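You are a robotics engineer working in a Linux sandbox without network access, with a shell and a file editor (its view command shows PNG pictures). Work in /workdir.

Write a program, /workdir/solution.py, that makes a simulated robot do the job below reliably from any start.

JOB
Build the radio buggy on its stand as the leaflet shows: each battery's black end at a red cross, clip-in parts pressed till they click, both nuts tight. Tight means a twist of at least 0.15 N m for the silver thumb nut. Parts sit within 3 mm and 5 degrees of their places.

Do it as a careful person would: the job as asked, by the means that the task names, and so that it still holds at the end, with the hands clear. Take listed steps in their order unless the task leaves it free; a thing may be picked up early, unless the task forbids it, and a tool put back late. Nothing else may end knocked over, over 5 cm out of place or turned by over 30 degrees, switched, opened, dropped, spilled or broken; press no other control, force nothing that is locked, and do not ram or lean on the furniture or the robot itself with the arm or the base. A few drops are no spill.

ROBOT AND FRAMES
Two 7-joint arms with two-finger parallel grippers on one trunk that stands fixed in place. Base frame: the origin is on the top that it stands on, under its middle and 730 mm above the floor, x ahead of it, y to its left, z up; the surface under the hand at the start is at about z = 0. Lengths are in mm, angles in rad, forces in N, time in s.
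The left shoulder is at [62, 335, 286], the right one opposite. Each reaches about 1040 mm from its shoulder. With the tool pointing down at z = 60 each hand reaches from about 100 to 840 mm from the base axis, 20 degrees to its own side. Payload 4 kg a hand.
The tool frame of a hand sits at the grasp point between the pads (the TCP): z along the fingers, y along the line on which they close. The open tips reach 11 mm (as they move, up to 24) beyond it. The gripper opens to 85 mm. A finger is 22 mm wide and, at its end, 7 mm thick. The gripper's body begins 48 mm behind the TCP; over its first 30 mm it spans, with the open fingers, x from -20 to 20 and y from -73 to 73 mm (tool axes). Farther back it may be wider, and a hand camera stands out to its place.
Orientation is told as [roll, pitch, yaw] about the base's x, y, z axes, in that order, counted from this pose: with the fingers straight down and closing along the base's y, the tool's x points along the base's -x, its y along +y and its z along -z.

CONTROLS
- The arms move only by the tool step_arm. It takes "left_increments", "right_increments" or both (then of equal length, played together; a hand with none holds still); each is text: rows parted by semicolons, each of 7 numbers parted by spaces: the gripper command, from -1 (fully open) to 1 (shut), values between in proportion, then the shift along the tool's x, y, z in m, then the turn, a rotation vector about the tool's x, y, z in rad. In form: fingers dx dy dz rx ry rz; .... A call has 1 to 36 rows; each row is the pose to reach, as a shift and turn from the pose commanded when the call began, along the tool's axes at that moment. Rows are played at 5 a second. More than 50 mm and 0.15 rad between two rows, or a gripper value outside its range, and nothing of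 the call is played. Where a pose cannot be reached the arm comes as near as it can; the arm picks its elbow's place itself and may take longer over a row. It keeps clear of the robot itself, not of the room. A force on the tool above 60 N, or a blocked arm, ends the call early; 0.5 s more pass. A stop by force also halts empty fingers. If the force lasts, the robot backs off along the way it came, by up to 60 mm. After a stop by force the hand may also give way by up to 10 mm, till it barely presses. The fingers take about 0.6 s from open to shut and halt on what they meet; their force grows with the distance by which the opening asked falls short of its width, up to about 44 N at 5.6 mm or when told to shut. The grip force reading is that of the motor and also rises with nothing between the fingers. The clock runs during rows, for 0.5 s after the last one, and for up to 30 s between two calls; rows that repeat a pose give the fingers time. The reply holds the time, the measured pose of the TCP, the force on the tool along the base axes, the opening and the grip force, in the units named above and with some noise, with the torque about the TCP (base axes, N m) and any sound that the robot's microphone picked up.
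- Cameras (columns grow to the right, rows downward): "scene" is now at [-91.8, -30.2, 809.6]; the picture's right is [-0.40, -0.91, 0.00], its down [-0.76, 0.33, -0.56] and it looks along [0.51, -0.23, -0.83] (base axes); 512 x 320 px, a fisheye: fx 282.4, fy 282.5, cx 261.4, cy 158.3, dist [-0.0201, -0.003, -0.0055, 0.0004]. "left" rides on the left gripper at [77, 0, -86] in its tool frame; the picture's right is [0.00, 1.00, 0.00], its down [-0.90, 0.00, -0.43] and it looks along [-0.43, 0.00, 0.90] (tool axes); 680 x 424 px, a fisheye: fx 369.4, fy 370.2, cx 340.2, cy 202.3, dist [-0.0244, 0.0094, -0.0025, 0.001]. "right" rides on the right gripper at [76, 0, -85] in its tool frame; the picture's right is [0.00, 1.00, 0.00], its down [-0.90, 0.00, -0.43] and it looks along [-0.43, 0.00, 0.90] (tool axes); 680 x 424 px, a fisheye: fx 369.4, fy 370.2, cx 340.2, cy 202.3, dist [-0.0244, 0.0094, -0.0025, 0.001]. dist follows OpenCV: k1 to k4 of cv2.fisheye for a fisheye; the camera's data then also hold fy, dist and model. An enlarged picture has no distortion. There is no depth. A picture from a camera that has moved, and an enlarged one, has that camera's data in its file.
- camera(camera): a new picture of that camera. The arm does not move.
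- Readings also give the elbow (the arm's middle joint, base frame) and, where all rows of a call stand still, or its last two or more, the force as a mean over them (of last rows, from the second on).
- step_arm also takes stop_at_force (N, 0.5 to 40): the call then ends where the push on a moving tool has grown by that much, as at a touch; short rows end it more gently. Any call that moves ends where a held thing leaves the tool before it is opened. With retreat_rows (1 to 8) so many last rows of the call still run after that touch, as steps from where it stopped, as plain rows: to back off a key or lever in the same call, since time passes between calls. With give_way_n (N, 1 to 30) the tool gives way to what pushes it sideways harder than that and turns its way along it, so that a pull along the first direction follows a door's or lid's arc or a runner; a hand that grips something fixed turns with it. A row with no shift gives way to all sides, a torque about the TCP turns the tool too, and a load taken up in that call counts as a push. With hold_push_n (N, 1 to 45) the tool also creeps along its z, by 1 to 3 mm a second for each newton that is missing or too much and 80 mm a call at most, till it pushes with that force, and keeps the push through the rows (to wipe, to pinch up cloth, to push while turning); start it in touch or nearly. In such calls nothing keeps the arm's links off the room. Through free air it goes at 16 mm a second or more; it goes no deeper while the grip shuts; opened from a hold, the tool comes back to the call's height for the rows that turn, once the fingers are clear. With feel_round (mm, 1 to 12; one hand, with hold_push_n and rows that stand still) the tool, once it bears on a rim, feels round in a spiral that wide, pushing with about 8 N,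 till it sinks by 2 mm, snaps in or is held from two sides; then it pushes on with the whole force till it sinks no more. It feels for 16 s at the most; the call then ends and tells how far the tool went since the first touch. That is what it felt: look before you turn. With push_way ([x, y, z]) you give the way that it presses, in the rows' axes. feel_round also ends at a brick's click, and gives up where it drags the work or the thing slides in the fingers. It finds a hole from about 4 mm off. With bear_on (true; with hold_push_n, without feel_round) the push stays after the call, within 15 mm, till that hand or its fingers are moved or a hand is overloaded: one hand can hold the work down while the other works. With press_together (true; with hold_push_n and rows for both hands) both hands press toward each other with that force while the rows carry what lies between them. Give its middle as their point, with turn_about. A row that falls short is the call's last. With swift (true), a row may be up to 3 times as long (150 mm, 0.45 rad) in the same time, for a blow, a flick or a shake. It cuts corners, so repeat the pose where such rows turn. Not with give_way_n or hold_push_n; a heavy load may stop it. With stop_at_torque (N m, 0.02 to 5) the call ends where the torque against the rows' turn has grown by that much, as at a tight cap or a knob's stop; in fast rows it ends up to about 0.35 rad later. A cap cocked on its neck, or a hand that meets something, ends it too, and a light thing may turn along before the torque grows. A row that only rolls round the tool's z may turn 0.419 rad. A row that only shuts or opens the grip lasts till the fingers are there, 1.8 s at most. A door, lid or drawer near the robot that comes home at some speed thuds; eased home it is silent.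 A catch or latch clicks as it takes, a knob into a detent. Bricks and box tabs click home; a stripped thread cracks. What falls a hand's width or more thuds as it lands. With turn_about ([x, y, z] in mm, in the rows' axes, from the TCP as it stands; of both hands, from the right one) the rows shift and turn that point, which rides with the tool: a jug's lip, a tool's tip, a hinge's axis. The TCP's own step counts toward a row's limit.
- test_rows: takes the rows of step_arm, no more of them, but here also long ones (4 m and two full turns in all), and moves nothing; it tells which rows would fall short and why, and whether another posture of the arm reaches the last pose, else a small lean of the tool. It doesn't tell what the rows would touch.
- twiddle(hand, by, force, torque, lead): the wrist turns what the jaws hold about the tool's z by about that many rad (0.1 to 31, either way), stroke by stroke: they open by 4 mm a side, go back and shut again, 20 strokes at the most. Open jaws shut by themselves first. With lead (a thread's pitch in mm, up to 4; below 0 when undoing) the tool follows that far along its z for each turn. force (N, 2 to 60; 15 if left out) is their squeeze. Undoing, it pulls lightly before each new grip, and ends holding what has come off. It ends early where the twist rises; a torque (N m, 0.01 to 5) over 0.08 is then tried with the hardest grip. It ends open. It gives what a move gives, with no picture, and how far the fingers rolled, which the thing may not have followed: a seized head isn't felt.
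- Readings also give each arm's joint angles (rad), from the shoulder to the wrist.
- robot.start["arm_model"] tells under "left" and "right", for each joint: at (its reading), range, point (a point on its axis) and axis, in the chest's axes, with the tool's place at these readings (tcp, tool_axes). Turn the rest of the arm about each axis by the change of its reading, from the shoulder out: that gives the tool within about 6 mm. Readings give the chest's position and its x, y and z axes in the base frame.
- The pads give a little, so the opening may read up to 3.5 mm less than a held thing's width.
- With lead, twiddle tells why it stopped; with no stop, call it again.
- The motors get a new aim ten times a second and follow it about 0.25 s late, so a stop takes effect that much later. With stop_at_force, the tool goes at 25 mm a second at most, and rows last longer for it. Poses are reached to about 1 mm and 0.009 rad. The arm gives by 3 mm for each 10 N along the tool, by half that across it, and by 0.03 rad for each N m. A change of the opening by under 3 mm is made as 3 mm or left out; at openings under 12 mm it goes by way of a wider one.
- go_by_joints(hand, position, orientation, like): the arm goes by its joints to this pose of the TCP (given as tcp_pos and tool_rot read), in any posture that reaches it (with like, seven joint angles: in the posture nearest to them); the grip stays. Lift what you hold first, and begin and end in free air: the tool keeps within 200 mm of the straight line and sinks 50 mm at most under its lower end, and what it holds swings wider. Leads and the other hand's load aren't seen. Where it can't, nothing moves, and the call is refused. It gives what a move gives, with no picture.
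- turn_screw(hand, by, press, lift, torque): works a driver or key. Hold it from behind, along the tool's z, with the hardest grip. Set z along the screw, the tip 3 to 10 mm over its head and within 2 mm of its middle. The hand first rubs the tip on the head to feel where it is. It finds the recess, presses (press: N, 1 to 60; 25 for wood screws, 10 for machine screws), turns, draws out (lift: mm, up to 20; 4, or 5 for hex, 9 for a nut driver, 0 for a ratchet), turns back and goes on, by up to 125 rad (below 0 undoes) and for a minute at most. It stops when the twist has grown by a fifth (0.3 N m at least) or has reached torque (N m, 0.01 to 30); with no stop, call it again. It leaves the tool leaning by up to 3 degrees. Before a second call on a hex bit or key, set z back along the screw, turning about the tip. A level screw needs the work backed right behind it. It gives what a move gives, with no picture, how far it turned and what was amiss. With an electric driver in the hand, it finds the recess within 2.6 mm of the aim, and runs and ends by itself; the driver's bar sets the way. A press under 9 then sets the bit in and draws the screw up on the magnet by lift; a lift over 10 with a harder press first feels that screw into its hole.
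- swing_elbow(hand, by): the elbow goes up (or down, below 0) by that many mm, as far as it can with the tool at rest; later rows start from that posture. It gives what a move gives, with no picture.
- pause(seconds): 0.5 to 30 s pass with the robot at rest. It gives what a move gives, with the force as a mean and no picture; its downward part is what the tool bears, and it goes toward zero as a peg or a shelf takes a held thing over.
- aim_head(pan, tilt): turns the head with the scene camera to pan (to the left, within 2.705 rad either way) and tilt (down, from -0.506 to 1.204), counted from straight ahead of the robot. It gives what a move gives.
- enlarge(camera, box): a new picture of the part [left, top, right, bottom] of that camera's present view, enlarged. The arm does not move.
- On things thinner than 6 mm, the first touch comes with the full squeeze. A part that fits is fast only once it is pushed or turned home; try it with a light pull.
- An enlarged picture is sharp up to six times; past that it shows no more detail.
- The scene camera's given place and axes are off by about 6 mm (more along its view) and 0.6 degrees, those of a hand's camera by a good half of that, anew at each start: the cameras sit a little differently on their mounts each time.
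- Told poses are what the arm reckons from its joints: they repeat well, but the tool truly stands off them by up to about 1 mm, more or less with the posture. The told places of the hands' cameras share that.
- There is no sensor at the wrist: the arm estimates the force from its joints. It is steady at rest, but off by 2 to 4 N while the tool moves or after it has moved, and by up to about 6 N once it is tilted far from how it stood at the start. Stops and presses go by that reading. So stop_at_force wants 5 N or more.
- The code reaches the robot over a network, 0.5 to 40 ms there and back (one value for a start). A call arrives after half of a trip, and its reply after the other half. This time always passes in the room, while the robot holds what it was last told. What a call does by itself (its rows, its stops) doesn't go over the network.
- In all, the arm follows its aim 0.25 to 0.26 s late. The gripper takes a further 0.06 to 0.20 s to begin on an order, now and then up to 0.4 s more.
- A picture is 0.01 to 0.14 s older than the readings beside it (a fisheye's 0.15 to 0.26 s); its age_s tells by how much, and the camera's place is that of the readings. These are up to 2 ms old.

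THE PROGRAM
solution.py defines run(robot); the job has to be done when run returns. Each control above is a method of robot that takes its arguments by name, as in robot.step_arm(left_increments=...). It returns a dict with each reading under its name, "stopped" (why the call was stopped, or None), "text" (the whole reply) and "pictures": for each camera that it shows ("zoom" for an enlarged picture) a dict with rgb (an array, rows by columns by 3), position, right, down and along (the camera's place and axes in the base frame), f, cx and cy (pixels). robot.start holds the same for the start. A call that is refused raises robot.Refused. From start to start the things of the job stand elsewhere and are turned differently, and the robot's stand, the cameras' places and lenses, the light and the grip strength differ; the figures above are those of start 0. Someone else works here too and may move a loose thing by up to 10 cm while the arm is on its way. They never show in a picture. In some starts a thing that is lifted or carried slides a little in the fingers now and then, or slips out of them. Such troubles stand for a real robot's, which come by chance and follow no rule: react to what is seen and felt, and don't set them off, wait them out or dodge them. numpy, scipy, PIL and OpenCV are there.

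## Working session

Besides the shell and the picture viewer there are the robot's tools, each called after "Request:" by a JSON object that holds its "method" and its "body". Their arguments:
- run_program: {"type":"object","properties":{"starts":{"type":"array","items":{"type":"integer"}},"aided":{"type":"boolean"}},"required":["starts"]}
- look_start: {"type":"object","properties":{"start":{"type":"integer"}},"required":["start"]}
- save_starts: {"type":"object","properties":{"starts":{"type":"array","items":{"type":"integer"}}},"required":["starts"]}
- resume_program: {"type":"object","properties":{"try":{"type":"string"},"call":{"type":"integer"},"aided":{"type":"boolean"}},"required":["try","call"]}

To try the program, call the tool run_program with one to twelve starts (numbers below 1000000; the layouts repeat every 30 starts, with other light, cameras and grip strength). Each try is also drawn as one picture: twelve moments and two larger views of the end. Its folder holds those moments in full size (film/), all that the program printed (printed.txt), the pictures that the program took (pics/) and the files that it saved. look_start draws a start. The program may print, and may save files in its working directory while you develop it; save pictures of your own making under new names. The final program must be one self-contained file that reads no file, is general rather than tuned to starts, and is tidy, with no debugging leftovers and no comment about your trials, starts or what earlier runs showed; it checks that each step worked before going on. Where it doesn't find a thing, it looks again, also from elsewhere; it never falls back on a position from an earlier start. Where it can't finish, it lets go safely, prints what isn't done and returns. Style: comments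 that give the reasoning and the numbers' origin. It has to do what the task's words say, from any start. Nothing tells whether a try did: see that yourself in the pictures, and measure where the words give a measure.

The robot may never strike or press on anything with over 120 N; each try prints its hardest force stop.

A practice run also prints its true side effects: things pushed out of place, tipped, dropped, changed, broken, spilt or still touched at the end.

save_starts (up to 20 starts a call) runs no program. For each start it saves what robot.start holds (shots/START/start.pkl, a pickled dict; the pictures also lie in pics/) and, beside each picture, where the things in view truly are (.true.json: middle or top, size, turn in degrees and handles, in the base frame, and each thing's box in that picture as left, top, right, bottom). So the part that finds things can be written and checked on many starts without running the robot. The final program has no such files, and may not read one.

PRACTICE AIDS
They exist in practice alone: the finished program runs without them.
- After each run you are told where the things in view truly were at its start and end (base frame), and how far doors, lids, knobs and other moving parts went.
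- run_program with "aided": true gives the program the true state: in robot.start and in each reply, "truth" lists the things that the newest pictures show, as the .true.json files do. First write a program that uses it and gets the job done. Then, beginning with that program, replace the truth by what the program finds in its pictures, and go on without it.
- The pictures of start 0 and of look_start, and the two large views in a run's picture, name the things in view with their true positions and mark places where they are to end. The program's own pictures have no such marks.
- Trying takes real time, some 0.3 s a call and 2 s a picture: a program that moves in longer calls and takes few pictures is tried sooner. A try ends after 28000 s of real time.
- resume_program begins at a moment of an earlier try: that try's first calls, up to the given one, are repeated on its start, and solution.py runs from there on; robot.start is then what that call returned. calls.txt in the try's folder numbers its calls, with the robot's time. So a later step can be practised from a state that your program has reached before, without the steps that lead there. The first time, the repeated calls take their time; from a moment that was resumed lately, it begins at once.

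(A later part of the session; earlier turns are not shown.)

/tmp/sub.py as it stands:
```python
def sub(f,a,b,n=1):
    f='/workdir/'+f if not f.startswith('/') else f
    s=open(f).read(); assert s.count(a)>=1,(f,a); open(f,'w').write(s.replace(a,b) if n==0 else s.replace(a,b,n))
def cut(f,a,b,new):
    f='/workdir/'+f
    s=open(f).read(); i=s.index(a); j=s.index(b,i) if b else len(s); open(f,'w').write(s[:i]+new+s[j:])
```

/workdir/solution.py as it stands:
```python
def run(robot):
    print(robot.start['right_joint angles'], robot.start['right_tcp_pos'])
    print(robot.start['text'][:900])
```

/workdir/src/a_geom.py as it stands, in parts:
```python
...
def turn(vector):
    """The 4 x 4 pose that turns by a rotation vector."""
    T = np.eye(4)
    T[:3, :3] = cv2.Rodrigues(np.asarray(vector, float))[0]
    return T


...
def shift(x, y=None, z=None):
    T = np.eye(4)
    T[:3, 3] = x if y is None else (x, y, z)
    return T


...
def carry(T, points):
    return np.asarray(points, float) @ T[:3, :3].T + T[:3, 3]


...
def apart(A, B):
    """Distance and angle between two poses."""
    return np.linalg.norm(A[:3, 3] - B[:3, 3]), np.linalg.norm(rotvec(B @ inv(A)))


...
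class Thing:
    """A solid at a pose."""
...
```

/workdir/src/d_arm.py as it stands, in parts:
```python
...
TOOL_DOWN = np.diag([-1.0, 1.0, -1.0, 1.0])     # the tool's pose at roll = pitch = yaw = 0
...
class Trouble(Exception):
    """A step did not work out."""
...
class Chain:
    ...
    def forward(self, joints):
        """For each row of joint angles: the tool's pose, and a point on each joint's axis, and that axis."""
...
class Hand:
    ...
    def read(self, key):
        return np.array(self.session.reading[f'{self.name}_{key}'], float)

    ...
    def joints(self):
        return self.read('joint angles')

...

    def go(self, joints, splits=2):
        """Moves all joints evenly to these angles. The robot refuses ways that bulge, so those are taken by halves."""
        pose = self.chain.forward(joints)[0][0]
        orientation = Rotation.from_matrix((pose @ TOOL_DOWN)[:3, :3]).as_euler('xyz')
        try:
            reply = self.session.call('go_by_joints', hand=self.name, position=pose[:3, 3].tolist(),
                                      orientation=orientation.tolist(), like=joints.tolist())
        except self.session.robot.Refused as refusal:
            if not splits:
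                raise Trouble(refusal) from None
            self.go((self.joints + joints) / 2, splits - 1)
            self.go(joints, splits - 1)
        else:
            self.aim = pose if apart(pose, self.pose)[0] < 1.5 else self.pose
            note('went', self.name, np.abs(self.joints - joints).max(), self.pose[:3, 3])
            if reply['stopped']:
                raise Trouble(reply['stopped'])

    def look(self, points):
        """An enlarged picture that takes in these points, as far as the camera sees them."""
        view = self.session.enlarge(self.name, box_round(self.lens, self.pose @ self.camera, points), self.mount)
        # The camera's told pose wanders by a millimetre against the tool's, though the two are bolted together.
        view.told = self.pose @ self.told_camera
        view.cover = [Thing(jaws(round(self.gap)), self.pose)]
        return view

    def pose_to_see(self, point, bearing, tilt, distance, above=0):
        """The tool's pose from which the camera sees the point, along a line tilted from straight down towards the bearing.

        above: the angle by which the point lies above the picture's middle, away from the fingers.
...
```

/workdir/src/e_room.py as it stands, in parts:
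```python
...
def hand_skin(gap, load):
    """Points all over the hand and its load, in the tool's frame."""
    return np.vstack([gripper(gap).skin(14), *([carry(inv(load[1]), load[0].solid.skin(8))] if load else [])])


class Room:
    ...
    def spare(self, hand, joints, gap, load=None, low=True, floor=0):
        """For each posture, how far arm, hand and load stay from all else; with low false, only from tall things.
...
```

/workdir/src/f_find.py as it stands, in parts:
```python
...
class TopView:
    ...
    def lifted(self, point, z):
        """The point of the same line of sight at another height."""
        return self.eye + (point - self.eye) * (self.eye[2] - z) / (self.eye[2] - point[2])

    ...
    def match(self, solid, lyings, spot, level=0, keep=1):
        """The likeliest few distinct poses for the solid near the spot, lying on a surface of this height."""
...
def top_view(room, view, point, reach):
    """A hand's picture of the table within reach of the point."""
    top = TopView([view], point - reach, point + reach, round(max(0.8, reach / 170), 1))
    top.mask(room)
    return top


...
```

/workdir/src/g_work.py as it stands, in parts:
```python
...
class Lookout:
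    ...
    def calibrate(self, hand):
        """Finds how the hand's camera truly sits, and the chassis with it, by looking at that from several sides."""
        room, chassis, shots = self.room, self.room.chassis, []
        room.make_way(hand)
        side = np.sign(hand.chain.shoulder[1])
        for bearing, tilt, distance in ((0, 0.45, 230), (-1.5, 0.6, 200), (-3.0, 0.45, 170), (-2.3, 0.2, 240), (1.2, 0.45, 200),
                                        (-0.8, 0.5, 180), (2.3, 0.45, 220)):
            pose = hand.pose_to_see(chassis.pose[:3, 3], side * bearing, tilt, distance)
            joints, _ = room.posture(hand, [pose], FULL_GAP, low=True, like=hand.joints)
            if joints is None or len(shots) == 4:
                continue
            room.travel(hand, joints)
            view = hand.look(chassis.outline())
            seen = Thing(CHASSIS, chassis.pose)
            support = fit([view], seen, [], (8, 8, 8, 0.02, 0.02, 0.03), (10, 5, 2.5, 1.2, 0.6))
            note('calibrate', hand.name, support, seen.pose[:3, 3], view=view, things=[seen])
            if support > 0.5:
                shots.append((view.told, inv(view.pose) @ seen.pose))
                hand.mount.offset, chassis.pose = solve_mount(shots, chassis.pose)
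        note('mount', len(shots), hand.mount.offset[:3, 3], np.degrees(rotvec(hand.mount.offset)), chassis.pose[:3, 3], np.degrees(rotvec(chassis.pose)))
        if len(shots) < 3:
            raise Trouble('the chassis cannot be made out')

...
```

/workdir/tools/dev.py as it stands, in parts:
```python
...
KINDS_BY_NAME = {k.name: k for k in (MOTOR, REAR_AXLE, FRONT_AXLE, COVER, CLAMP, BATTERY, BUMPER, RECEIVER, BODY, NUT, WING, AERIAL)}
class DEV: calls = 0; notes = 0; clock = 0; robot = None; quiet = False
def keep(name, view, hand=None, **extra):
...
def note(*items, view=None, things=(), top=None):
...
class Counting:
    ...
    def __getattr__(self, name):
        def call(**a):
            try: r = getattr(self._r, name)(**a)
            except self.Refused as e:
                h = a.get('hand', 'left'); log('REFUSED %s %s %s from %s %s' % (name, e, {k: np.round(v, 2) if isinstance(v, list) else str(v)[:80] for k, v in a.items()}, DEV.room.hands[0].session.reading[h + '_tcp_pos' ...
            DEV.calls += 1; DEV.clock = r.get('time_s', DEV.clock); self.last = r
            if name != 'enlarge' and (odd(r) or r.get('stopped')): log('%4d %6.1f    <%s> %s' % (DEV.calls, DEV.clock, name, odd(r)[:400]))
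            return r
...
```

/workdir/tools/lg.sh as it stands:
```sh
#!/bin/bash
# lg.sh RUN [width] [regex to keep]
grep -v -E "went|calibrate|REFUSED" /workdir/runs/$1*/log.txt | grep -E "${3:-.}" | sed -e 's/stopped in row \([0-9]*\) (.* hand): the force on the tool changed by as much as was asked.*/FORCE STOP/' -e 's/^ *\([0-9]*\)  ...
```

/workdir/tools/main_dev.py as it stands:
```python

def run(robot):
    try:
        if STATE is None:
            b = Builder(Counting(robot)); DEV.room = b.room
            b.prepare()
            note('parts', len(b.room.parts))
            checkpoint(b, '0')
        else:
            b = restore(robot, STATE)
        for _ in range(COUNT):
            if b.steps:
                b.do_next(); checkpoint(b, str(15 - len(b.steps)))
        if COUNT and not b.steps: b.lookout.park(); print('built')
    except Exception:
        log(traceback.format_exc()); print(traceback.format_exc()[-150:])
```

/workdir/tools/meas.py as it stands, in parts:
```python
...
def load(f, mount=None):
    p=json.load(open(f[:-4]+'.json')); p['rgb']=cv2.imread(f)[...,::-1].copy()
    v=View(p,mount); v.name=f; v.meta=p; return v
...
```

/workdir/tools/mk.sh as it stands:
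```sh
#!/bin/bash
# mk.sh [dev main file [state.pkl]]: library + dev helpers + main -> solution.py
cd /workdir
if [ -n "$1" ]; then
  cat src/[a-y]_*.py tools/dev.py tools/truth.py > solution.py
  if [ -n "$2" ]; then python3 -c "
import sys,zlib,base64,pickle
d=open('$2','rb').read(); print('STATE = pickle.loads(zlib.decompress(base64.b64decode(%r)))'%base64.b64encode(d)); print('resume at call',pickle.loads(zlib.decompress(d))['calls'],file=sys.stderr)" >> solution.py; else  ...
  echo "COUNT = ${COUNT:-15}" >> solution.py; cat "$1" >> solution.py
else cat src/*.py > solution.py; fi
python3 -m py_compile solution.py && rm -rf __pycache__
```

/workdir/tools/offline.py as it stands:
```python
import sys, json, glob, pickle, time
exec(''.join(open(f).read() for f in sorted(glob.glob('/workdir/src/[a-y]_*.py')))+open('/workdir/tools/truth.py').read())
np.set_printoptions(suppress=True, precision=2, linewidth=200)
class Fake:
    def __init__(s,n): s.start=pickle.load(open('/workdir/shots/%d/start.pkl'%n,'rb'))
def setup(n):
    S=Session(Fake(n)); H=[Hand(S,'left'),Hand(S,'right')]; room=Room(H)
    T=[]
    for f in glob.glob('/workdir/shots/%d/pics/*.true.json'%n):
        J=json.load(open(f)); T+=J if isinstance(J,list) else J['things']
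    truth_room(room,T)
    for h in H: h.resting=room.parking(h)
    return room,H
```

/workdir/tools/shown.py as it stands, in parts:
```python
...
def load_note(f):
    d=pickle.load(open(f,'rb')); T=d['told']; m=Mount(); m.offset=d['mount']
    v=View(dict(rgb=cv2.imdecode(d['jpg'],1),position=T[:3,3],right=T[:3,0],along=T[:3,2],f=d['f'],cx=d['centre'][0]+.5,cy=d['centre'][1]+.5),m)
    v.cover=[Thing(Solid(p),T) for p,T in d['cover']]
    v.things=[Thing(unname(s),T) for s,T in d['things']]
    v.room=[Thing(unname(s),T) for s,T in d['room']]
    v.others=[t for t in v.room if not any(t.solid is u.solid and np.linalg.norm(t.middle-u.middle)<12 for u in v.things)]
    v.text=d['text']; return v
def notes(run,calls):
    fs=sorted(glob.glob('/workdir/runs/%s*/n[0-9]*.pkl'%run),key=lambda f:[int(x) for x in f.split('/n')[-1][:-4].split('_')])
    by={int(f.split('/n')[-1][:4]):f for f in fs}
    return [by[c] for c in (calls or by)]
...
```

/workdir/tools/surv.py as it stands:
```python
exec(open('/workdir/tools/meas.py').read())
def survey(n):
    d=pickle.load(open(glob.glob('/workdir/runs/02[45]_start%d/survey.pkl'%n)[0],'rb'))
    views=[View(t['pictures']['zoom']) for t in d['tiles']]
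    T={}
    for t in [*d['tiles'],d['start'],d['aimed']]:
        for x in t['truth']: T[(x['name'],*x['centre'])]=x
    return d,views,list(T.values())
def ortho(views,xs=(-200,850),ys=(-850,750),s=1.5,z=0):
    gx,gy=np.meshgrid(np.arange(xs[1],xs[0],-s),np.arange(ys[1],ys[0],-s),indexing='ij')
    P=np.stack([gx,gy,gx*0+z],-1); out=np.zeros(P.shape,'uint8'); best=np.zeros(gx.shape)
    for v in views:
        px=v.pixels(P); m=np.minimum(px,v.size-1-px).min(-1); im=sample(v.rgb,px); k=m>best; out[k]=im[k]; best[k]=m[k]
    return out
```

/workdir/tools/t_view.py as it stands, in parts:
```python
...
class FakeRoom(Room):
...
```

Request:
{"method": "resume_program", "body": {"try": "027_start1", "call": 32, "aided": true}}

```text
start 1: the program ran to its end; ended at 62 s after 0 calls; force stops 0; side effects: none; picture: runs/028_start1/film.png
truly, at the start (base frame, mm): geared rear axle middle [198.0, 87.0, 24.0], turned -101.0 degrees; plain front axle middle [281.0, 329.0, 24.0], turned -82.0 degrees; buggy body middle [202.0, -174.0, 16.0], turned -75.0 degrees; toy motor middle [236.0, 431.0, 8.0], turned 20.0 degrees; gearbox cover middle [504.0, 425.0, 14.0], turned -129.0 degrees; axle clamp middle [366.0, 420.0, 11.0], turned -1.0 degrees; orange battery middle [420.0, 295.0, 19.0], turned 56.0 degrees; orange battery middle [539.0, 218.0, 7.0], turned 101.0 degrees; orange battery middle [451.0, 178.0, 17.0], turned 30.0 degrees; radio receiver middle [237.0, -345.0, 9.0], turned -63.0 degrees; buggy bumper middle [310.0, -374.0, 7.0], turned -10.0 degrees; silver thumb nut middle [454.0, -123.0, 14.0], turned 90.0 degrees; silver thumb nut middle [300.0, -291.0, 14.0], turned 162.0 degrees; buggy aerial middle [450.0, -295.0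, 58.0], turned -90.0 degrees; buggy wing middle [525.0, -399.0, 12.0], turned -47.0 degrees; buggy leaflet middle [614.0, -45.0, 133.0], turned -91.0 degrees
truly, at the end (base frame, mm): geared rear axle middle [198.0, 87.0, 24.0], turned -101.0 degrees; plain front axle middle [281.0, 329.0, 24.0], turned -82.0 degrees; buggy body middle [202.0, -174.0, 16.0], turned -75.0 degrees; toy motor middle [236.0, 431.0, 8.0], turned 20.0 degrees; gearbox cover middle [504.0, 425.0, 14.0], turned -129.0 degrees; axle clamp middle [366.0, 420.0, 11.0], turned -1.0 degrees; orange battery middle [420.0, 295.0, 19.0], turned 56.0 degrees; orange battery middle [539.0, 218.0, 7.0], turned 101.0 degrees; orange battery middle [451.0, 178.0, 17.0], turned 30.0 degrees; radio receiver middle [237.0, -345.0, 9.0], turned -63.0 degrees; buggy bumper middle [310.0, -374.0, 7.0], turned -10.0 degrees; silver thumb nut middle [454.0, -123.0, 14.0], turned 90.0 degrees; silver thumb nut middle [300.0, -291.0, 14.0], turned 162.0 degrees; buggy aerial middle [450.0, -295.0, 58.0], turned -90.0 degrees; buggy wing middle [525.0, -399.0, 12.0], turned -47.0 degrees; buggy chassis middle [310.0, 0.0, 54.0], turned -90.0 degrees
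[1.827, 0.784, 1.203, 1.787, 2.597, -1.086, 1.829] [307.8, 13.6, 149.2]
time_s: 62.4
left_tcp_pos: [340.3, 478.8, 269.7]
left_tool_rot: [0.0, 0.002, 2.4]
left_ft_force: [0.4, 0.3, 0.8]
left_wrist_torque: [-0.14, -0.09, -0.09]
left_finger_gap: 85.1
left_gripper_force: 0.0
left_joint angles: [-0.367, 0.066, 0.136, 1.918, -0.012, 1.157, 1.25]
left_elbow: [85.1, 345.2, 706.0]
right_tcp_pos: [307.8, 13.6, 149.2]
right_tool_rot: [0.003, 0.243, 2.306]
right_ft_force: [-0.3, -1.1, -1.2]
right_wrist_torque: [0.12, -0.13, 0.1]
right_finger_gap: 85.1
right_gripper_force: 0.1
right_joint angles: [1.827, 0.784, 1.203, 1.787, 2.597, -1.086, 1.829]
right_elbow: [-7.0, -36.0, 579.0]
chest position: [0.0, -0.1, 285.8]
chest axes: [[1.0, 0.0, 0.0], [0.0, 1.0, 0.0], [0.0, 0.0, 1.0]]
head pan, tilt: [-0.002, 1.1]
```

Request:
{"method": "resume_program", "body": {"try": "027_start1", "call": 34, "aided": true}}

```text
start 1: the program ran to its end; ended at 70 s after 0 calls; force stops 0; side effects: none; picture: runs/029_start1/film.png
truly, at the start (base frame, mm): geared rear axle middle [198.0, 87.0, 24.0], turned -101.0 degrees; plain front axle middle [281.0, 329.0, 24.0], turned -82.0 degrees; buggy body middle [202.0, -174.0, 16.0], turned -75.0 degrees; toy motor middle [236.0, 431.0, 8.0], turned 20.0 degrees; gearbox cover middle [504.0, 425.0, 14.0], turned -129.0 degrees; axle clamp middle [366.0, 420.0, 11.0], turned -1.0 degrees; orange battery middle [420.0, 295.0, 19.0], turned 56.0 degrees; orange battery middle [539.0, 218.0, 7.0], turned 101.0 degrees; orange battery middle [451.0, 178.0, 17.0], turned 30.0 degrees; radio receiver middle [237.0, -345.0, 9.0], turned -63.0 degrees; buggy bumper middle [310.0, -374.0, 7.0], turned -10.0 degrees; silver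 thumb nut middle [454.0, -123.0, 14.0], turned 90.0 degrees; silver thumb nut middle [300.0, -291.0, 14.0], turned 162.0 degrees; buggy aerial middle [450.0, -295.0, 58.0], turned -90.0 degrees; buggy wing middle [525.0, -399.0, 12.0], turned -47.0 degrees; buggy leaflet middle [614.0, -45.0, 133.0], turned -91.0 degrees
truly, at the end (base frame, mm): geared rear axle middle [198.0, 87.0, 24.0], turned -101.0 degrees; plain front axle middle [281.0, 329.0, 24.0], turned -82.0 degrees; buggy body middle [202.0, -174.0, 16.0], turned -75.0 degrees; toy motor middle [236.0, 431.0, 8.0], turned 20.0 degrees; gearbox cover middle [504.0, 425.0, 14.0], turned -129.0 degrees; axle clamp middle [366.0, 420.0, 11.0], turned -1.0 degrees; orange battery middle [420.0, 295.0, 19.0], turned 56.0 degrees; orange battery middle [539.0, 218.0, 7.0], turned 101.0 degrees; orange battery middle [451.0, 178.0, 17.0], turned 30.0 degrees; radio receiver middle [237.0, -345.0, 9.0], turned -63.0 degrees; buggy bumper middle [310.0, -374.0, 7.0], turned -10.0 degrees; silver thumb nut middle [454.0, -123.0, 14.0], turned 90.0 degrees; silver thumb nut middle [300.0, -291.0, 14.0], turned 162.0 degrees; buggy wing middle [525.0, -399.0, 12.0], turned -47.0 degrees; buggy chassis middle [310.0, 0.0, 54.0], turned -90.0 degrees; buggy leaflet middle [614.0, -45.0, 133.0], turned -91.0 degrees
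[0.504, 0.571, -0.625, 1.881, 0.454, 0.834, 0.578] [304.1, 1.4, 122.3]
time_s: 69.9
left_tcp_pos: [340.4, 478.8, 269.8]
left_tool_rot: [0.0, 0.002, 2.4]
left_ft_force: [0.3, 0.3, 0.6]
left_wrist_torque: [-0.15, -0.11, -0.08]
left_finger_gap: 85.1
left_gripper_force: 0.0
left_joint angles: [-0.367, 0.066, 0.136, 1.918, -0.012, 1.157, 1.25]
left_elbow: [85.1, 345.2, 706.0]
right_tcp_pos: [304.1, 1.4, 122.3]
right_tool_rot: [0.003, -0.007, -1.195]
right_ft_force: [0.9, 1.8, -1.1]
right_wrist_torque: [-0.15, -0.03, 0.02]
right_finger_gap: 85.1
right_gripper_force: 0.1
right_joint angles: [0.504, 0.571, -0.625, 1.881, 0.454, 0.834, 0.578]
right_elbow: [260.0, -227.0, 642.0]
chest position: [0.0, -0.1, 285.8]
chest axes: [[1.0, 0.0, 0.0], [0.0, 1.0, 0.0], [0.0, 0.0, 1.0]]
head pan, tilt: [-0.002, 1.1]
```

```bash
cd /workdir; cat > /tmp/a.py <<'E'
exec(open('/workdir/tools/offline.py').read())
room,H=setup(1)
h=H[1]
a=np.array([1.827, 0.784, 1.203, 1.787, 2.597, -1.086, 1.829]); b=np.array([0.504, 0.571, -0.625, 1.881, 0.454, 0.834, 0.578])
Q=np.linspace(a,b,21); T=h.chain.forward(Q)[0]
sp=room.spare(h,Q,85)
for t,s in zip(T,sp): print(t[:3,3],t[:3,2],carry(t,hand_skin(85,None))[:,2].min().round(),s.round())
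E
OMP_NUM_THREADS=1 python3 /tmp/a.py; cat runs/027_start1/printed.txt | cut -c1-400; python3 tools/shown.py 027_start1 33 35 raw
```

```text
[308.55  13.33 149.44] [ 0.16 -0.18 -0.97] 136.0 41.0
[312.92  48.21 128.92] [ 0.14 -0.06 -0.99] 113.0 33.0
[318.27  81.67 114.39] [ 0.13  0.05 -0.99] 96.0 28.0
[325.49 112.63 105.45] [ 0.12  0.16 -0.98] 85.0 26.0
[335.16 140.04 101.34] [ 0.13  0.26 -0.96] 79.0 31.0
[347.45 162.9  101.09] [ 0.16  0.34 -0.93] 79.0 29.0
[362.12 180.41 103.56] [ 0.19  0.41 -0.89] 82.0 30.0
[378.58 191.99 107.59] [ 0.23  0.45 -0.86] 89.0 38.0
[395.9  197.37 112.06] [ 0.28  0.48 -0.83] 97.0 49.0
[412.9  196.59 116.03] [ 0.33  0.49 -0.81] 97.0 52.0
[428.3  190.02 118.77] [ 0.37  0.48 -0.8 ] 95.0 49.0
[440.78 178.31 119.87] [ 0.41  0.45 -0.79] 93.0 44.0
[449.11 162.36 119.21] [ 0.44  0.41 -0.8 ] 89.0 43.0
[452.26 143.22 117.02] [ 0.45  0.36 -0.82] 85.0 49.0
[449.45 122.   113.79] [ 0.44  0.3  -0.85] 81.0 51.0
[440.24  99.8  110.29] [ 0.41  0.24 -0.88] 78.0 43.0
[424.5   77.61 107.43] [ 0.36  0.18 -0.91] 77.0 30.0
[402.47  56.21 106.23] [ 0.3   0.13 -0.95] 80.0 26.0
[374.67  36.18 107.72] [ 0.22  0.08 -0.97] 85.0 26.0
[341.92  17.8  112.84] [ 0.12  0.03 -0.99] 96.0 30.0
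[305.23   1.09 122.38] [ 0.01 -0.   -1.  ] 111.0 31.0
opped (right hand): the force on the tool passed its limit at 62 N (the readings are from after the stop); the commanded pose is now the measured one
```

View /workdir/view/a.png

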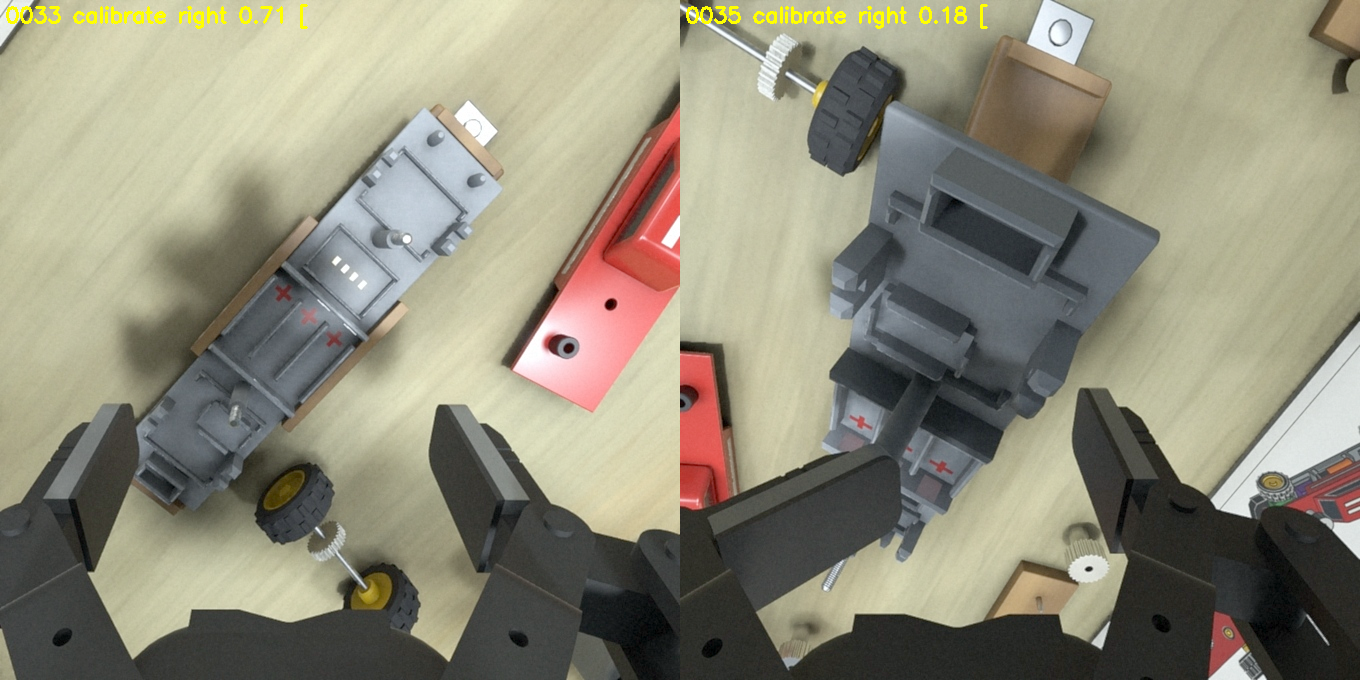

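```bash
cd /workdir; cat > /tmp/e.py <<'E'
exec(open('/tmp/sub.py').read())
cut('src/d_arm.py','    def go(self, joints, splits=2):','    def look(self','''    def go(self, joints, splits=2):
        """Moves all joints evenly to these angles.

        Where the tool would stray by 200 mm or sag by 50 mm, the robot picks a detour that cannot be foreseen,
        or refuses. So a way is halved until it stays far from both.
        """
        poses = self.chain.forward(np.linspace(self.joints, joints, 9))[0]
        way, pose = poses[:, :3, 3], poses[-1]
        stray = np.linalg.norm(way - np.linspace(way[0], way[-1], 9), axis=1).max()
        if stray < 100 and way[:, 2].min() > way[[0, -1], 2].min() - 25:
            orientation = Rotation.from_matrix((pose @ TOOL_DOWN)[:3, :3]).as_euler('xyz')
            try:
                before = self.joints
                reply = self.session.call('go_by_joints', hand=self.name, position=pose[:3, 3].tolist(),
                                          orientation=orientation.tolist(), like=joints.tolist())
            except self.session.robot.Refused as refusal:
                if not splits:
                    raise Trouble(refusal) from None
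                splits -= 1
            else:
                self.aim = pose if apart(pose, self.pose)[0] < 1.5 else self.pose
                note('went', self.name, np.abs(self.joints - joints).max(), self.pose[:3, 3], 'took', DEV.took, 'len', np.linalg.norm(np.diff(way, axis=0), axis=1).sum(), 'dq', self.joints - before, 'at', self.joints)
                if reply['stopped']:
                    raise Trouble(reply['stopped'])
                return
        self.go((self.joints + joints) / 2, splits)
        self.go(joints, splits)

''')
sub('tools/dev.py',"            try: r = getattr(self._r, name)(**a)","            spent = min(30, time.process_time() - DEV.cpu)\n            try: r = getattr(self._r, name)(**a)")
sub('tools/dev.py',"            DEV.calls += 1; DEV.clock","            DEV.cpu = time.process_time(); DEV.took = r.get('time_s', DEV.clock) - DEV.clock - spent\n            DEV.calls += 1; DEV.clock")
sub('tools/dev.py',"class DEV: calls = 0;","class DEV: cpu = 0; took = 0; calls = 0;")
E
python3 /tmp/e.py; grep -E "room|calibrate|mount" runs/027_start2/log.txt | cut -c1-250; cat tools/t_view.py; cat tools/meas.py | head -30
```

```text
   7    1.4  room (array([ -90, -900]), array([714, 438])) (array([ 297.29, -144.51,   31.98]), np.float64(-90.0)) (array([427.48, 103.17,  -0.01]), np.float64(180.0)) (array([ 433.53, -387.83,    0.02]), np.float64(180.0)) (array([484.48, -38.7 ,  -
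  16   16.0  room (array([ -90, -900]), array([714, 438])) (array([ 297.52, -144.77,   31.97]), np.float64(-90.0)) (array([427.14, 102.64,  -0.01]), np.float64(-0.0)) (array([ 433.4 , -436.67,   -0.07]), np.float64(-0.0)) (array([485.3 , -38.58,  -0.
  18   21.1  calibrate left 0.28 [ 299.86 -145.89   30.09]
  20   25.5  calibrate left 0.17 [ 297.35 -149.27   25.59]
  25   43.8  calibrate left 0.36 [ 301.3  -149.12   29.77]
  27   46.3  calibrate left 0.25 [ 300.76 -150.57   30.42]
  32   63.0  calibrate left 0.27 [ 299.97 -145.65   29.03]
  34   67.8  calibrate left 0.29 [ 297.92 -149.     29.02]
  37   76.0  calibrate left 0.34 [ 302.81 -148.49   30.06]
  37   76.0  mount 0 [0. 0. 0.] [0. 0. 0.] [ 297.52 -144.77   31.97] [  0.01  -0.01 -90.15]
    self.calibrate(hand)
  File "solution.py", line 1599, in calibrate
"""t_view.py run [calls]: offline finder on saved top views; compares with truth"""
import sys
A=sys.argv[1:]; sys.argv=['x']
exec(open('/workdir/tools/shown.py').read()); exec(open('/workdir/tools/truth.py').read())
src=open('/workdir/tools/surv.py').read(); exec(src[src.index('def survey'):src.index('def ortho')])
DBG='dbg' in A; A=[a for a in A if a!='dbg']
def note(*a,**k): pass
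KIT=[s.kind for s in leaflet_steps([0]*3)]
class FakeRoom(Room):
    def __init__(s): pass
    def screens(s,eye): return s.cover
def view_room(f,T):
    d=pickle.load(open(f,'rb')); v=load_note(f); room=FakeRoom(); room.cover=v.cover; room.table=d['table']
    fixed,_=truth_fixed(T); room.chassis=v.room[0]; room.racks=[v.room[1],fixed[2]]; room.parts=[]
    return d,v,room
if __name__=='__main__' and A:
  for run in A[0].split(','):
    n=int(run.split('start')[1]); T=survey(n%30)[2]; P=[truth_part(t) for t in T if truth_kind(t['name'])]
    good=[]; t0=time.time(); cnt=0
    for f in notes(run,[int(a) for a in A[1:]]):
        if pickle.load(open(f,'rb')).get('top') is None: continue
        d,v,room=view_room(f,T); top=top_view(room,v,*d['top']); F=examine(room,top,KIT); used=[]; line=''; cnt+=1
        for p in F:
            q=min([q for q in P if q.kind is p.kind]+[Part(p.kind,shift(9e3,0,0))],key=lambda q:np.linalg.norm(q.middle-p.middle)); e=np.linalg.norm(p.middle-q.middle)
            a=np.degrees(apart(p.pose_like(q.pose),q.pose)[1])
            if e<20: used.append(q); good.append((p.kind.name,*p.info))
            if e>8 or a>12 and p.kind is not WING: line+=' %s%s e%.0f a%.0f s%.0f q%.2f v%.1f r%.2f E%.2f;'%('FALSE ' if e>=20 else '',p.kind.name,e,a,*p.info)
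        miss=[(q.kind.name,round(float(top.covered(q)[2]),1)) for q in P if q not in used and top.covered(q)[2]>0.8]
        if line or miss: print(f.split('/n')[-1][:4],line,'MISSING '+str(miss) if miss else '')
    print(run,cnt,'views %.1f s each'%((time.time()-t0)/cnt))
    pickle.dump(good,open('/tmp/good_%s.pkl'%run,'wb'))
import sys, json, glob, pickle
import numpy as np, cv2
np.set_printoptions(suppress=True, precision=2, linewidth=200)
exec(''.join(open(f).read() for f in sorted(glob.glob('/workdir/src/[a-y]_*.py')))); import time
def load(f, mount=None):
    p=json.load(open(f[:-4]+'.json')); p['rgb']=cv2.imread(f)[...,::-1].copy()
    v=View(p,mount); v.name=f; v.meta=p; return v
def overlay(view, things, gain=1.0, s=1, others=()):
    im=np.clip(255*(view.rgb[...,::-1]/255.*gain)**0.75,0,255).astype('uint8')
    im=cv2.resize(im,None,fx=s,fy=s,interpolation=cv2.INTER_CUBIC)
    for t in things:
        e=Edges(view,t,[o for o in [*things,*others] if o is not t],1,count=1500)
        if not e.count: continue
        m,w=e.match(np.zeros(e.count),0.3)
        for p,ww in zip(e.pixels,w):
            x,y=np.round((p+0.5)*s-0.5).astype(int)
            if 0<=y<im.shape[0] and 0<=x<im.shape[1]: im[y,x]=(0,255,0) if ww>0.5 else (255,0,255)
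    return im
def sheet(ims, cols, out='/workdir/view/a.png', sc=1):
    ims=[cv2.resize(i,None,fx=sc,fy=sc,interpolation=cv2.INTER_AREA) if sc!=1 else i for i in ims]
    h=max(i.shape[0] for i in ims); w=max(i.shape[1] for i in ims)
    M=np.zeros((h*((len(ims)+cols-1)//cols),w*cols,3),'uint8')
    for k,i in enumerate(ims): M[(k//cols)*h:(k//cols)*h+i.shape[0],(k%cols)*w:(k%cols)*w+i.shape[1]]=i
    cv2.imwrite(out,M)
def bundle(items, mounts=(), reaches=(3,1.5,1,0.6,0.6), psig=1.0, vsig=0.0, lens=0.01, verbose=True):
    """items: list of dict(build, params, pose, views, doubt); fits params, poses, mounts (+ per view shift)"""
    for it in items: it.setdefault('p0',dict(it['params'])); it.setdefault('pose0',it['pose'].copy())
    views=list({id(v):v for it in items for v in it['views']}.values())
    for v in views: v.told0=getattr(v,'told0',v.told.copy())
    for rnd,reach in enumerate(reaches):
```

```bash
cd /workdir; cat > /tmp/a.py <<'E'
import sys
sys.argv=['x']
exec(open('/workdir/tools/t_view.py').read())
for run in ('027_start2','027_start1','026_start17'):
  for f in notes(run,[]):
    d=pickle.load(open(f,'rb'))
    if not d['text'].startswith('calibrate'): continue
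    v=load_note(f); room=FakeRoom(); room.cover=v.cover; room.table=d['table']; ch=v.room[0]; t0=time.time()
    ch=Thing(CHASSIS,shift(np.random.normal(0,10),np.random.normal(0,10),0)@ch.pose@turn(Z*np.random.normal(0,0.02)))
    top=top_view(room,v,ch.middle,260)
    yaw=np.arctan2(ch.pose[1,0],ch.pose[0,0])
    poses=top.match(CHASSIS,[shift(DECK*Z)@turn(Z*yaw)],top.lifted(ch.middle,0))
    out=[]
    for p in [ch.pose]+poses:
        seen=Thing(CHASSIS,p); s=fit([v],seen,[],(8,8,8,.02,.02,.03),(10,5,2.5,1.2,.6)); out+=[p[:3,3].round(1),round(s,2),seen.pose[:3,3].round(1)]
    print(d['text'][:20],*out,round(time.time()-t0,1))
E
OMP_NUM_THREADS=1 python3 /tmp/a.py
```

```text
calibrate left 0.28  [ 307.  -155.1   32. ] 0.72 [ 312.8 -147.1   29.2] [ 312.  -146.3   32. ] 0.72 [ 312.8 -147.    29.2] 4.7
calibrate left 0.17  [ 311.7 -137.8   32. ] 0.43 [ 311.9 -140.3   30.8] [ 311.7 -149.8   32. ] 0.73 [ 312.1 -151.7   30.2] 0.3
calibrate left 0.36  [ 306.1 -139.4   32. ] 0.45 [ 310.1 -142.9   35.5] [ 308.5 -150.1   32. ] 0.68 [ 307.8 -151.6   29.8] 0.3
calibrate left 0.25  [ 306.1 -159.    32. ] 0.67 [ 310.5 -151.5   29.5] [ 311.3 -151.3   32. ] 0.68 [ 310.5 -151.6   29.5] 0.3
calibrate left 0.27  [ 302.9 -132.3   32. ] 0.36 [ 308.7 -132.1   29.7] [ 307.8 -145.7   32. ] 0.71 [ 308.9 -145.7   29.3] 0.3
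calibrate left 0.29  [ 296.3 -140.2   32. ] 0.23 [ 296.2 -142.6   34.5] [ 310.7 -148.6   32. ] 0.74 [ 312.5 -149.2   29.2] 0.3
calibrate left 0.34  [ 297.1 -148.8   32. ] 0.3 [ 301.7 -148.7   30.4] [ 308.2 -148.8   32. ] 0.71 [ 307.1 -148.6   30.2] 0.3
calibrate left 0.76  [314.7  -6.2  32. ] 0.75 [306.1   0.9  34. ] [307.1   1.3  32. ] 0.75 [306.    0.9  34.2] 0.3
calibrate left 0.81  [321.2  15.9  32. ] 0.16 [323.7  12.3  29.8] [308.1   6.4  32. ] 0.8 [308.2   4.8  31.3] 0.3
calibrate left 0.73  [296.3   4.6  32. ] 0.32 [297.   -0.1  31.1] [309.3  -0.2  32. ] 0.7 [309.6  -0.2  32. ] 0.3
calibrate left 0.71  [316.2   4.8  32. ] 0.68 [310.4   0.7  32.3] [311.1   1.   32. ] 0.69 [310.3   0.6  32.3] 0.3
calibrate right 0.79 [301.    3.4  32. ] 0.43 [311.5   3.   23.6] [311.    3.4  32. ] 0.78 [315.    2.1  23. ] 0.3
calibrate right 0.77 [335.1  14.7  31.9] 0.12 [335.1  18.2  25.8] [307.7   2.7  32. ] 0.74 [308.1   3.1  32.2] 0.3
calibrate right 0.71 [315.4  -6.8  31.9] 0.69 [310.2  -0.8  30.7] [311.6  -0.5  32. ] 0.68 [310.2  -0.8  30.8] 0.3
calibrate right 0.18 [308.4 -11.8  31.9] 0.15 [307.3 -10.9  35.7] [303.4 -30.4  32. ] 0.19 [302.1 -32.6  29.9] 0.3
calibrate left 0.74  [ 201.9 -153.4   32. ] 0.75 [ 210.9 -150.7   31.1] [ 210.7 -150.9   32. ] 0.74 [ 210.8 -151.    31.5] 0.3
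calibrate left 0.75  [ 187.3 -164.1   32. ] 0.14 [ 189.5 -165.9   26.9] [ 209.  -150.8   32. ] 0.75 [ 208.5 -150.3   32.3] 0.3
calibrate left 0.69  [ 228.3 -126.9   32. ] 0.21 [ 225.5 -126.1   27.7] [ 210.5 -151.9   32. ] 0.7 [ 209.7 -151.6   31.5] 0.3
calibrate left 0.67  [ 194.2 -167.3   31.9] 0.17 [ 193.7 -167.2   30.8] [ 209.5 -149.3   32. ] 0.68 [ 209.3 -149.7   32.2] 0.3
calibrate right 0.78 [ 219.3 -145.4   32. ] 0.71 [ 212.2 -149.4   28. ] [ 210.5 -149.1   32. ] 0.78 [ 211.6 -149.4   27.9] 0.3
calibrate right 0.75 [ 216.4 -161.    31.9] 0.36 [ 210.5 -163.    34.5] [ 211.2 -148.2   32. ] 0.76 [ 210.  -148.5   31.2] 0.3
calibrate right 0.79 [ 210.8 -161.2   31.9] 0.44 [ 211.3 -160.3   29.5] [ 210.8 -149.    32. ] 0.8 [ 210.7 -149.6   32.1] 0.3
calibrate right 0.71 [ 221.2 -139.5   31.9] 0.31 [ 216.4 -144.    36.4] [ 210.1 -149.4   32. ] 0.71 [ 210.5 -149.9   32.2] 0.3
```

```bash
cd /workdir; cat > /tmp/e.py <<'E'
exec(open('/tmp/sub.py').read())
sub('src/g_work.py','''            seen = Thing(CHASSIS, chassis.pose)
            support = fit([view], seen, [], (8, 8, 8, 0.02, 0.02, 0.03), (10, 5, 2.5, 1.2, 0.6))''','''            # The head's view may be 15 mm off, too far for edges to be matched; the colours bring it nearer.
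            top = top_view(room, view, chassis.middle, 260)
            lying = shift(-chassis.pose[:3, 3] * (1, 1, 0)) @ chassis.pose
            seen = Thing(CHASSIS, (*top.match(CHASSIS, [lying], top.lifted(chassis.middle, 0)), chassis.pose)[0])
            support = fit([view], seen, [], (8, 8, 8, 0.02, 0.02, 0.03), (10, 5, 2.5, 1.2, 0.6))''')
sub('src/g_work.py','if support > 0.5:\n                shots','if support > 0.55:\n                shots')
E
python3 /tmp/e.py; tools/mk.sh tools/main_dev.py
```

```text
(no output)
```

Request:
{"method": "run_program", "body": {"starts": [1,2], "aided": true}}

```text
start 1: the program did not end by itself; ended at 570 s after 195 calls; force stops 0; side effects: none; picture: runs/030_start1/film.png
truly, at the start (base frame, mm): geared rear axle middle [198.0, 87.0, 24.0], turned -101.0 degrees; plain front axle middle [281.0, 329.0, 24.0], turned -82.0 degrees; buggy body middle [202.0, -174.0, 16.0], turned -75.0 degrees; toy motor middle [236.0, 431.0, 8.0], turned 20.0 degrees; gearbox cover middle [504.0, 425.0, 14.0], turned -129.0 degrees; axle clamp middle [366.0, 420.0, 11.0], turned -1.0 degrees; orange battery middle [420.0, 295.0, 19.0], turned 56.0 degrees; orange battery middle [539.0, 218.0, 7.0], turned 101.0 degrees; orange battery middle [451.0, 178.0, 17.0], turned 30.0 degrees; radio receiver middle [237.0, -345.0, 9.0], turned -63.0 degrees; buggy bumper middle [310.0, -374.0, 7.0], turned -10.0 degrees; silver thumb nut middle [454.0, -123.0, 14.0], turned 90.0 degrees; silver thumb nut middle [300.0, -291.0, 14.0], turned 162.0 degrees; buggy aerial middle [450.0, -295.0, 58.0], turned -90.0 degrees; buggy wing middle [525.0, -399.0, 12.0], turned -47.0 degrees; buggy leaflet middle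 [614.0, -45.0, 133.0], turned -91.0 degrees
truly, at the end (base frame, mm): geared rear axle middle [310.0, 82.0, 45.0], turned -90.0 degrees; plain front axle middle [281.0, 329.0, 24.0], turned -82.0 degrees; buggy body middle [202.0, -174.0, 16.0], turned -75.0 degrees; toy motor middle [308.0, 66.0, 45.0], turned -90.0 degrees; gearbox cover middle [504.0, 425.0, 14.0], turned -129.0 degrees; axle clamp middle [366.0, 420.0, 11.0], turned -1.0 degrees; orange battery middle [420.0, 295.0, 19.0], turned 56.0 degrees; orange battery middle [539.0, 218.0, 7.0], turned 101.0 degrees; orange battery middle [451.0, 178.0, 17.0], turned 30.0 degrees; radio receiver middle [237.0, -345.0, 9.0], turned -63.0 degrees; buggy bumper middle [310.0, -374.0, 7.0], turned -10.0 degrees; silver thumb nut middle [454.0, -123.0, 14.0], turned 90.0 degrees; silver thumb nut middle [300.0, -291.0, 14.0], turned 162.0 degrees; buggy aerial middle [450.0, -295.0, 58.0], turned -90.0 degrees; buggy wing middle [525.0, -399.0, 12.0], turned -47.0 degrees; blanket middle [124.0, -739.0, 17.0], its own corners [[118.0, -773.0, 1.0], [173.0, -644.0, 1.0], [107.0, -792.0, 26.0], [65.0, -864.0, 1.0]], 25% lying open

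start 2: the program did not end by itself; ended at 886 s after 273 calls; force stops 0; side effects: none; picture: runs/030_start2/film.png
truly, at the start (base frame, mm): geared rear axle middle [235.0, 72.0, 24.0], turned -92.0 degrees; plain front axle middle [279.0, 155.0, 24.0], turned -89.0 degrees; buggy body middle [179.0, -165.0, 16.0], turned -89.0 degrees; toy motor middle [97.0, -107.0, 8.0], turned 20.0 degrees; gearbox cover middle [178.0, 253.0, 14.0], turned 155.0 degrees; axle clamp middle [525.0, 252.0, 11.0], turned -174.0 degrees; orange battery middle [327.0, 257.0, 7.0], turned -62.0 degrees; orange battery middle [338.0, 57.0, 7.0], turned -23.0 degrees; orange battery middle [417.0, 49.0, 18.0], turned -156.0 degrees; radio receiver middle [421.0, -74.0, 9.0], turned -161.0 degrees; buggy bumper middle [251.0, -339.0, 7.0], turned -81.0 degrees; silver thumb nut middle [384.0, -312.0, 14.0], turned -138.0 degrees; silver thumb nut middle [327.0, -349.0, 14.0], turned 160.0 degrees; buggy aerial middle [450.0, -445.0, 58.0], turned -90.0 degrees; buggy wing middle [431.0, -571.0, 12.0], turned 105.0 degrees; buggy leaflet middle [588.0, -45.0, 133.0], turned -91.0 degrees
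truly, at the end (base frame, mm): geared rear axle middle [309.0, -68.0, 45.0], turned -90.0 degrees; plain front axle middle [279.0, 155.0, 24.0], turned -89.0 degrees; buggy body middle [179.0, -165.0, 16.0], turned -89.0 degrees; toy motor middle [308.0, -83.0, 45.0], turned -90.0 degrees; gearbox cover middle [310.0, -74.0, 47.0], turned 90.0 degrees; axle clamp middle [525.0, 252.0, 11.0], turned -174.0 degrees; orange battery middle [327.0, 257.0, 7.0], turned -62.0 degrees; orange battery middle [338.0, 57.0, 7.0], turned -23.0 degrees; orange battery middle [417.0, 49.0, 18.0], turned -156.0 degrees; radio receiver middle [421.0, -74.0, 9.0], turned -161.0 degrees; buggy bumper middle [251.0, -339.0, 7.0], turned -81.0 degrees; silver thumb nut middle [384.0, -312.0, 14.0], turned -138.0 degrees; silver thumb nut middle [327.0, -349.0, 14.0], turned 160.0 degrees; buggy aerial middle [450.0, -445.0, 58.0], turned -90.0 degrees; buggy wing middle [431.0, -571.0, 12.0], turned 105.0 degrees; buggy chassis middle [310.0, -150.0, 54.0], turned -90.0 degrees
motor: it cannot be brought to its place
```

```bash
cd /workdir; cat runs/030_start1/printed.txt | cut -c1-300; tools/lg.sh 030_start1 150 | tail -n +3; tail -3 runs/030_start1/calls.txt
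```

```text
28 mount 4 [-0.66 1.68 3.53] [-0.35 0.09 -0.03] [309.39 0.64 31.99] [0.02 -0.01 -90.15]
39 mount 4 [-1.93 0.44 -10.67] [0.25 -0.1 -0.04] [309.35 -0.42 31.94] [0.02 -0.01 -89.99]
43 rack [438.86 250.82 -0.01] 179.88
46 rack [448.24 -294.04 -0.] -0.02
49 crosses [(0.18, -0.07), (0.27, -0.08), (0.2, -0.08)]
52 search [294.78 8.42 0.] 858 body(201,-174,17)0.86 front(197,86,23)0.80 nut(453,-123,14)0.92
55 search [294.78 -261.58 0.] 761 body(199,-175,15)0.88 bumper(307,-375,7)0.95 receiver(234,-346,8)0.97 nut(297,-292,14)1.00
58 search [264.78 278.42 0.] 660 front(280,328,23)0.85 axle(365,417,11)0.83 motor(235,430,8)0.94 battery(421,294,16)0.68
61 search [564.78 338.42 0.] 572 cover(502,425,14)0.86 battery(536,218,6)0.88 battery(443,175,17)0.62
65 search [24.78 188.42 0.] 536
69 search [534.78 -411.58 0.] 444 wing(524,-399,11)0.95 aerial(449,-295,57)0.88
72 search [54.78 -171.58 0.] 413 body(201,-176,16)0.92
75 search [204.78 -531.58 0.] 313 bumper(307,-374,7)0.97
78 search [444.78 8.42 0.] 298 nut(453,-121,14)0.98 battery(450,179,16)0.83
81 search [474.78 -681.58 0.] 193
84 search [234.78 488.42 0.] 161 front(280,328,23)0.85 axle(365,420,11)0.82 motor(235,430,8)0.89
87 search [84.78 -741.58 0.] 84
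93 search [-5.22 398.42 0.] 70
99 search [-35.22 -501.58 0.] 58
102 search [564.78 488.42 0.] 46 cover(502,425,15)0.79
105 search [654.78 -681.58 0.] 36
108 search [654.78 -291.58 0.] 32
110 search [264.78 -861.58 0.] 17
114 search [54.78 68.42 0.] 16 rear(197,88,23)0.87
114 parts 15
 CHECKPOINT 0 call 115 cpu 158
118 inspect motor motor(234,430,8)0.90
118 plan motor left 0.22 False 0.27 0.26 2
121 approach 0.91 0.59 0.01 1.77
124 grasp False 20.10 20 [0.43 -0.09 -0.22] [0.6 0.5 0.1]
126 in hand 0.95 0.95 0.88 [-0.76 -0.23 -0.35] 0.49 [-1.15 -0.21 0.16] 0.34
130 in hand 0.95 0.95 0.12 [-0.05 -0.05 0.08] -0.06 [-0.28 -0.05 0.37] -0.13
134 plan motor right 2.81 True 0.79 0.79 1
139 approach 0.97 1.77 0.00 -0.12
142 grasp False 34.00 34.00 [0.02 -0.04 0.11] [-0.6 -1. -0.6]
144 in hand 0.94 0.94 1.69 [-1.68 -0.21 0.14] -0.04 [-2.22 -0.18 0.93] -0.15
151 in hand 0.94 0.73 0.68 [-0.38 -0.02 0.56] -0.48 [5.14 -0.74 -7.74] 9.18
151 buggy 0.75 [-0.56 -0.86 0.42] 0.15
151 line up [1.34 -0.1 10.82] [-0.49 -0.38 0.21]
153 down False [-0.56 0.4 1.02] [1.9 0.7 7.3]
154 <step_arm> heard: snap
154 pushed [-0.16 0.5 -1.58] [-0.5 -3.3 26.1]
158 buggy 0.79 [-0.55 -1. 0.32] 0.09
158 placed 0.98 [-0.05 0.18 0.08] [0.36 -0.22 -0.31]
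 CHECKPOINT 1 call 159 cpu 206
166 inspect rear axle rear(196,88,23)0.77
166 plan rear axle right 1.51 True 0.00 0.00 0
171 approach 0.77 1.60 0.00 17.13
174 grasp False 32.70 47.00 [0.04 0.3 -1.1] [-0.3 0.5 -0.3]
176 in hand 0.78 0.77 0.79 [-0.11 -0.5 -0.37] 0.64 [-0.05 -0.5 -0.52] 0.63
181 in hand 0.80 0.81 0.93 [0. 0.09 -0.36] -1.34 [0.06 0.08 -0.52] -1.42
181 buggy 0.70 [0.96 -0.03 0.69] -0.06
181 line up [-0.13 0.8 17.75] [0.41 -1.25 0.21]
183 in hand 0.79 0.80 0.38 [-0.09 0.01 0.34] 0.35 [-0.12 -0. 0.23] 0.18
183 buggy 0.69 [0.68 -0.76 0.46] -0.05
183 line up [0.47 -0.08 14.7] [0.16 0.46 0.07]
185 down False [0.47 0.52 -0.] [2.2 0.1 1.6]
189 buggy 0.73 [0.91 -0.02 0.39] 0.03
189 placed 0.77 [0.07 -0.4 0.35] [-0.49 0.25 0.01]
 CHECKPOINT 2 call 190 cpu 239
192 568.5 s go_by_joints
193 570.0 s go_by_joints
194 570.0 s enlarge
```

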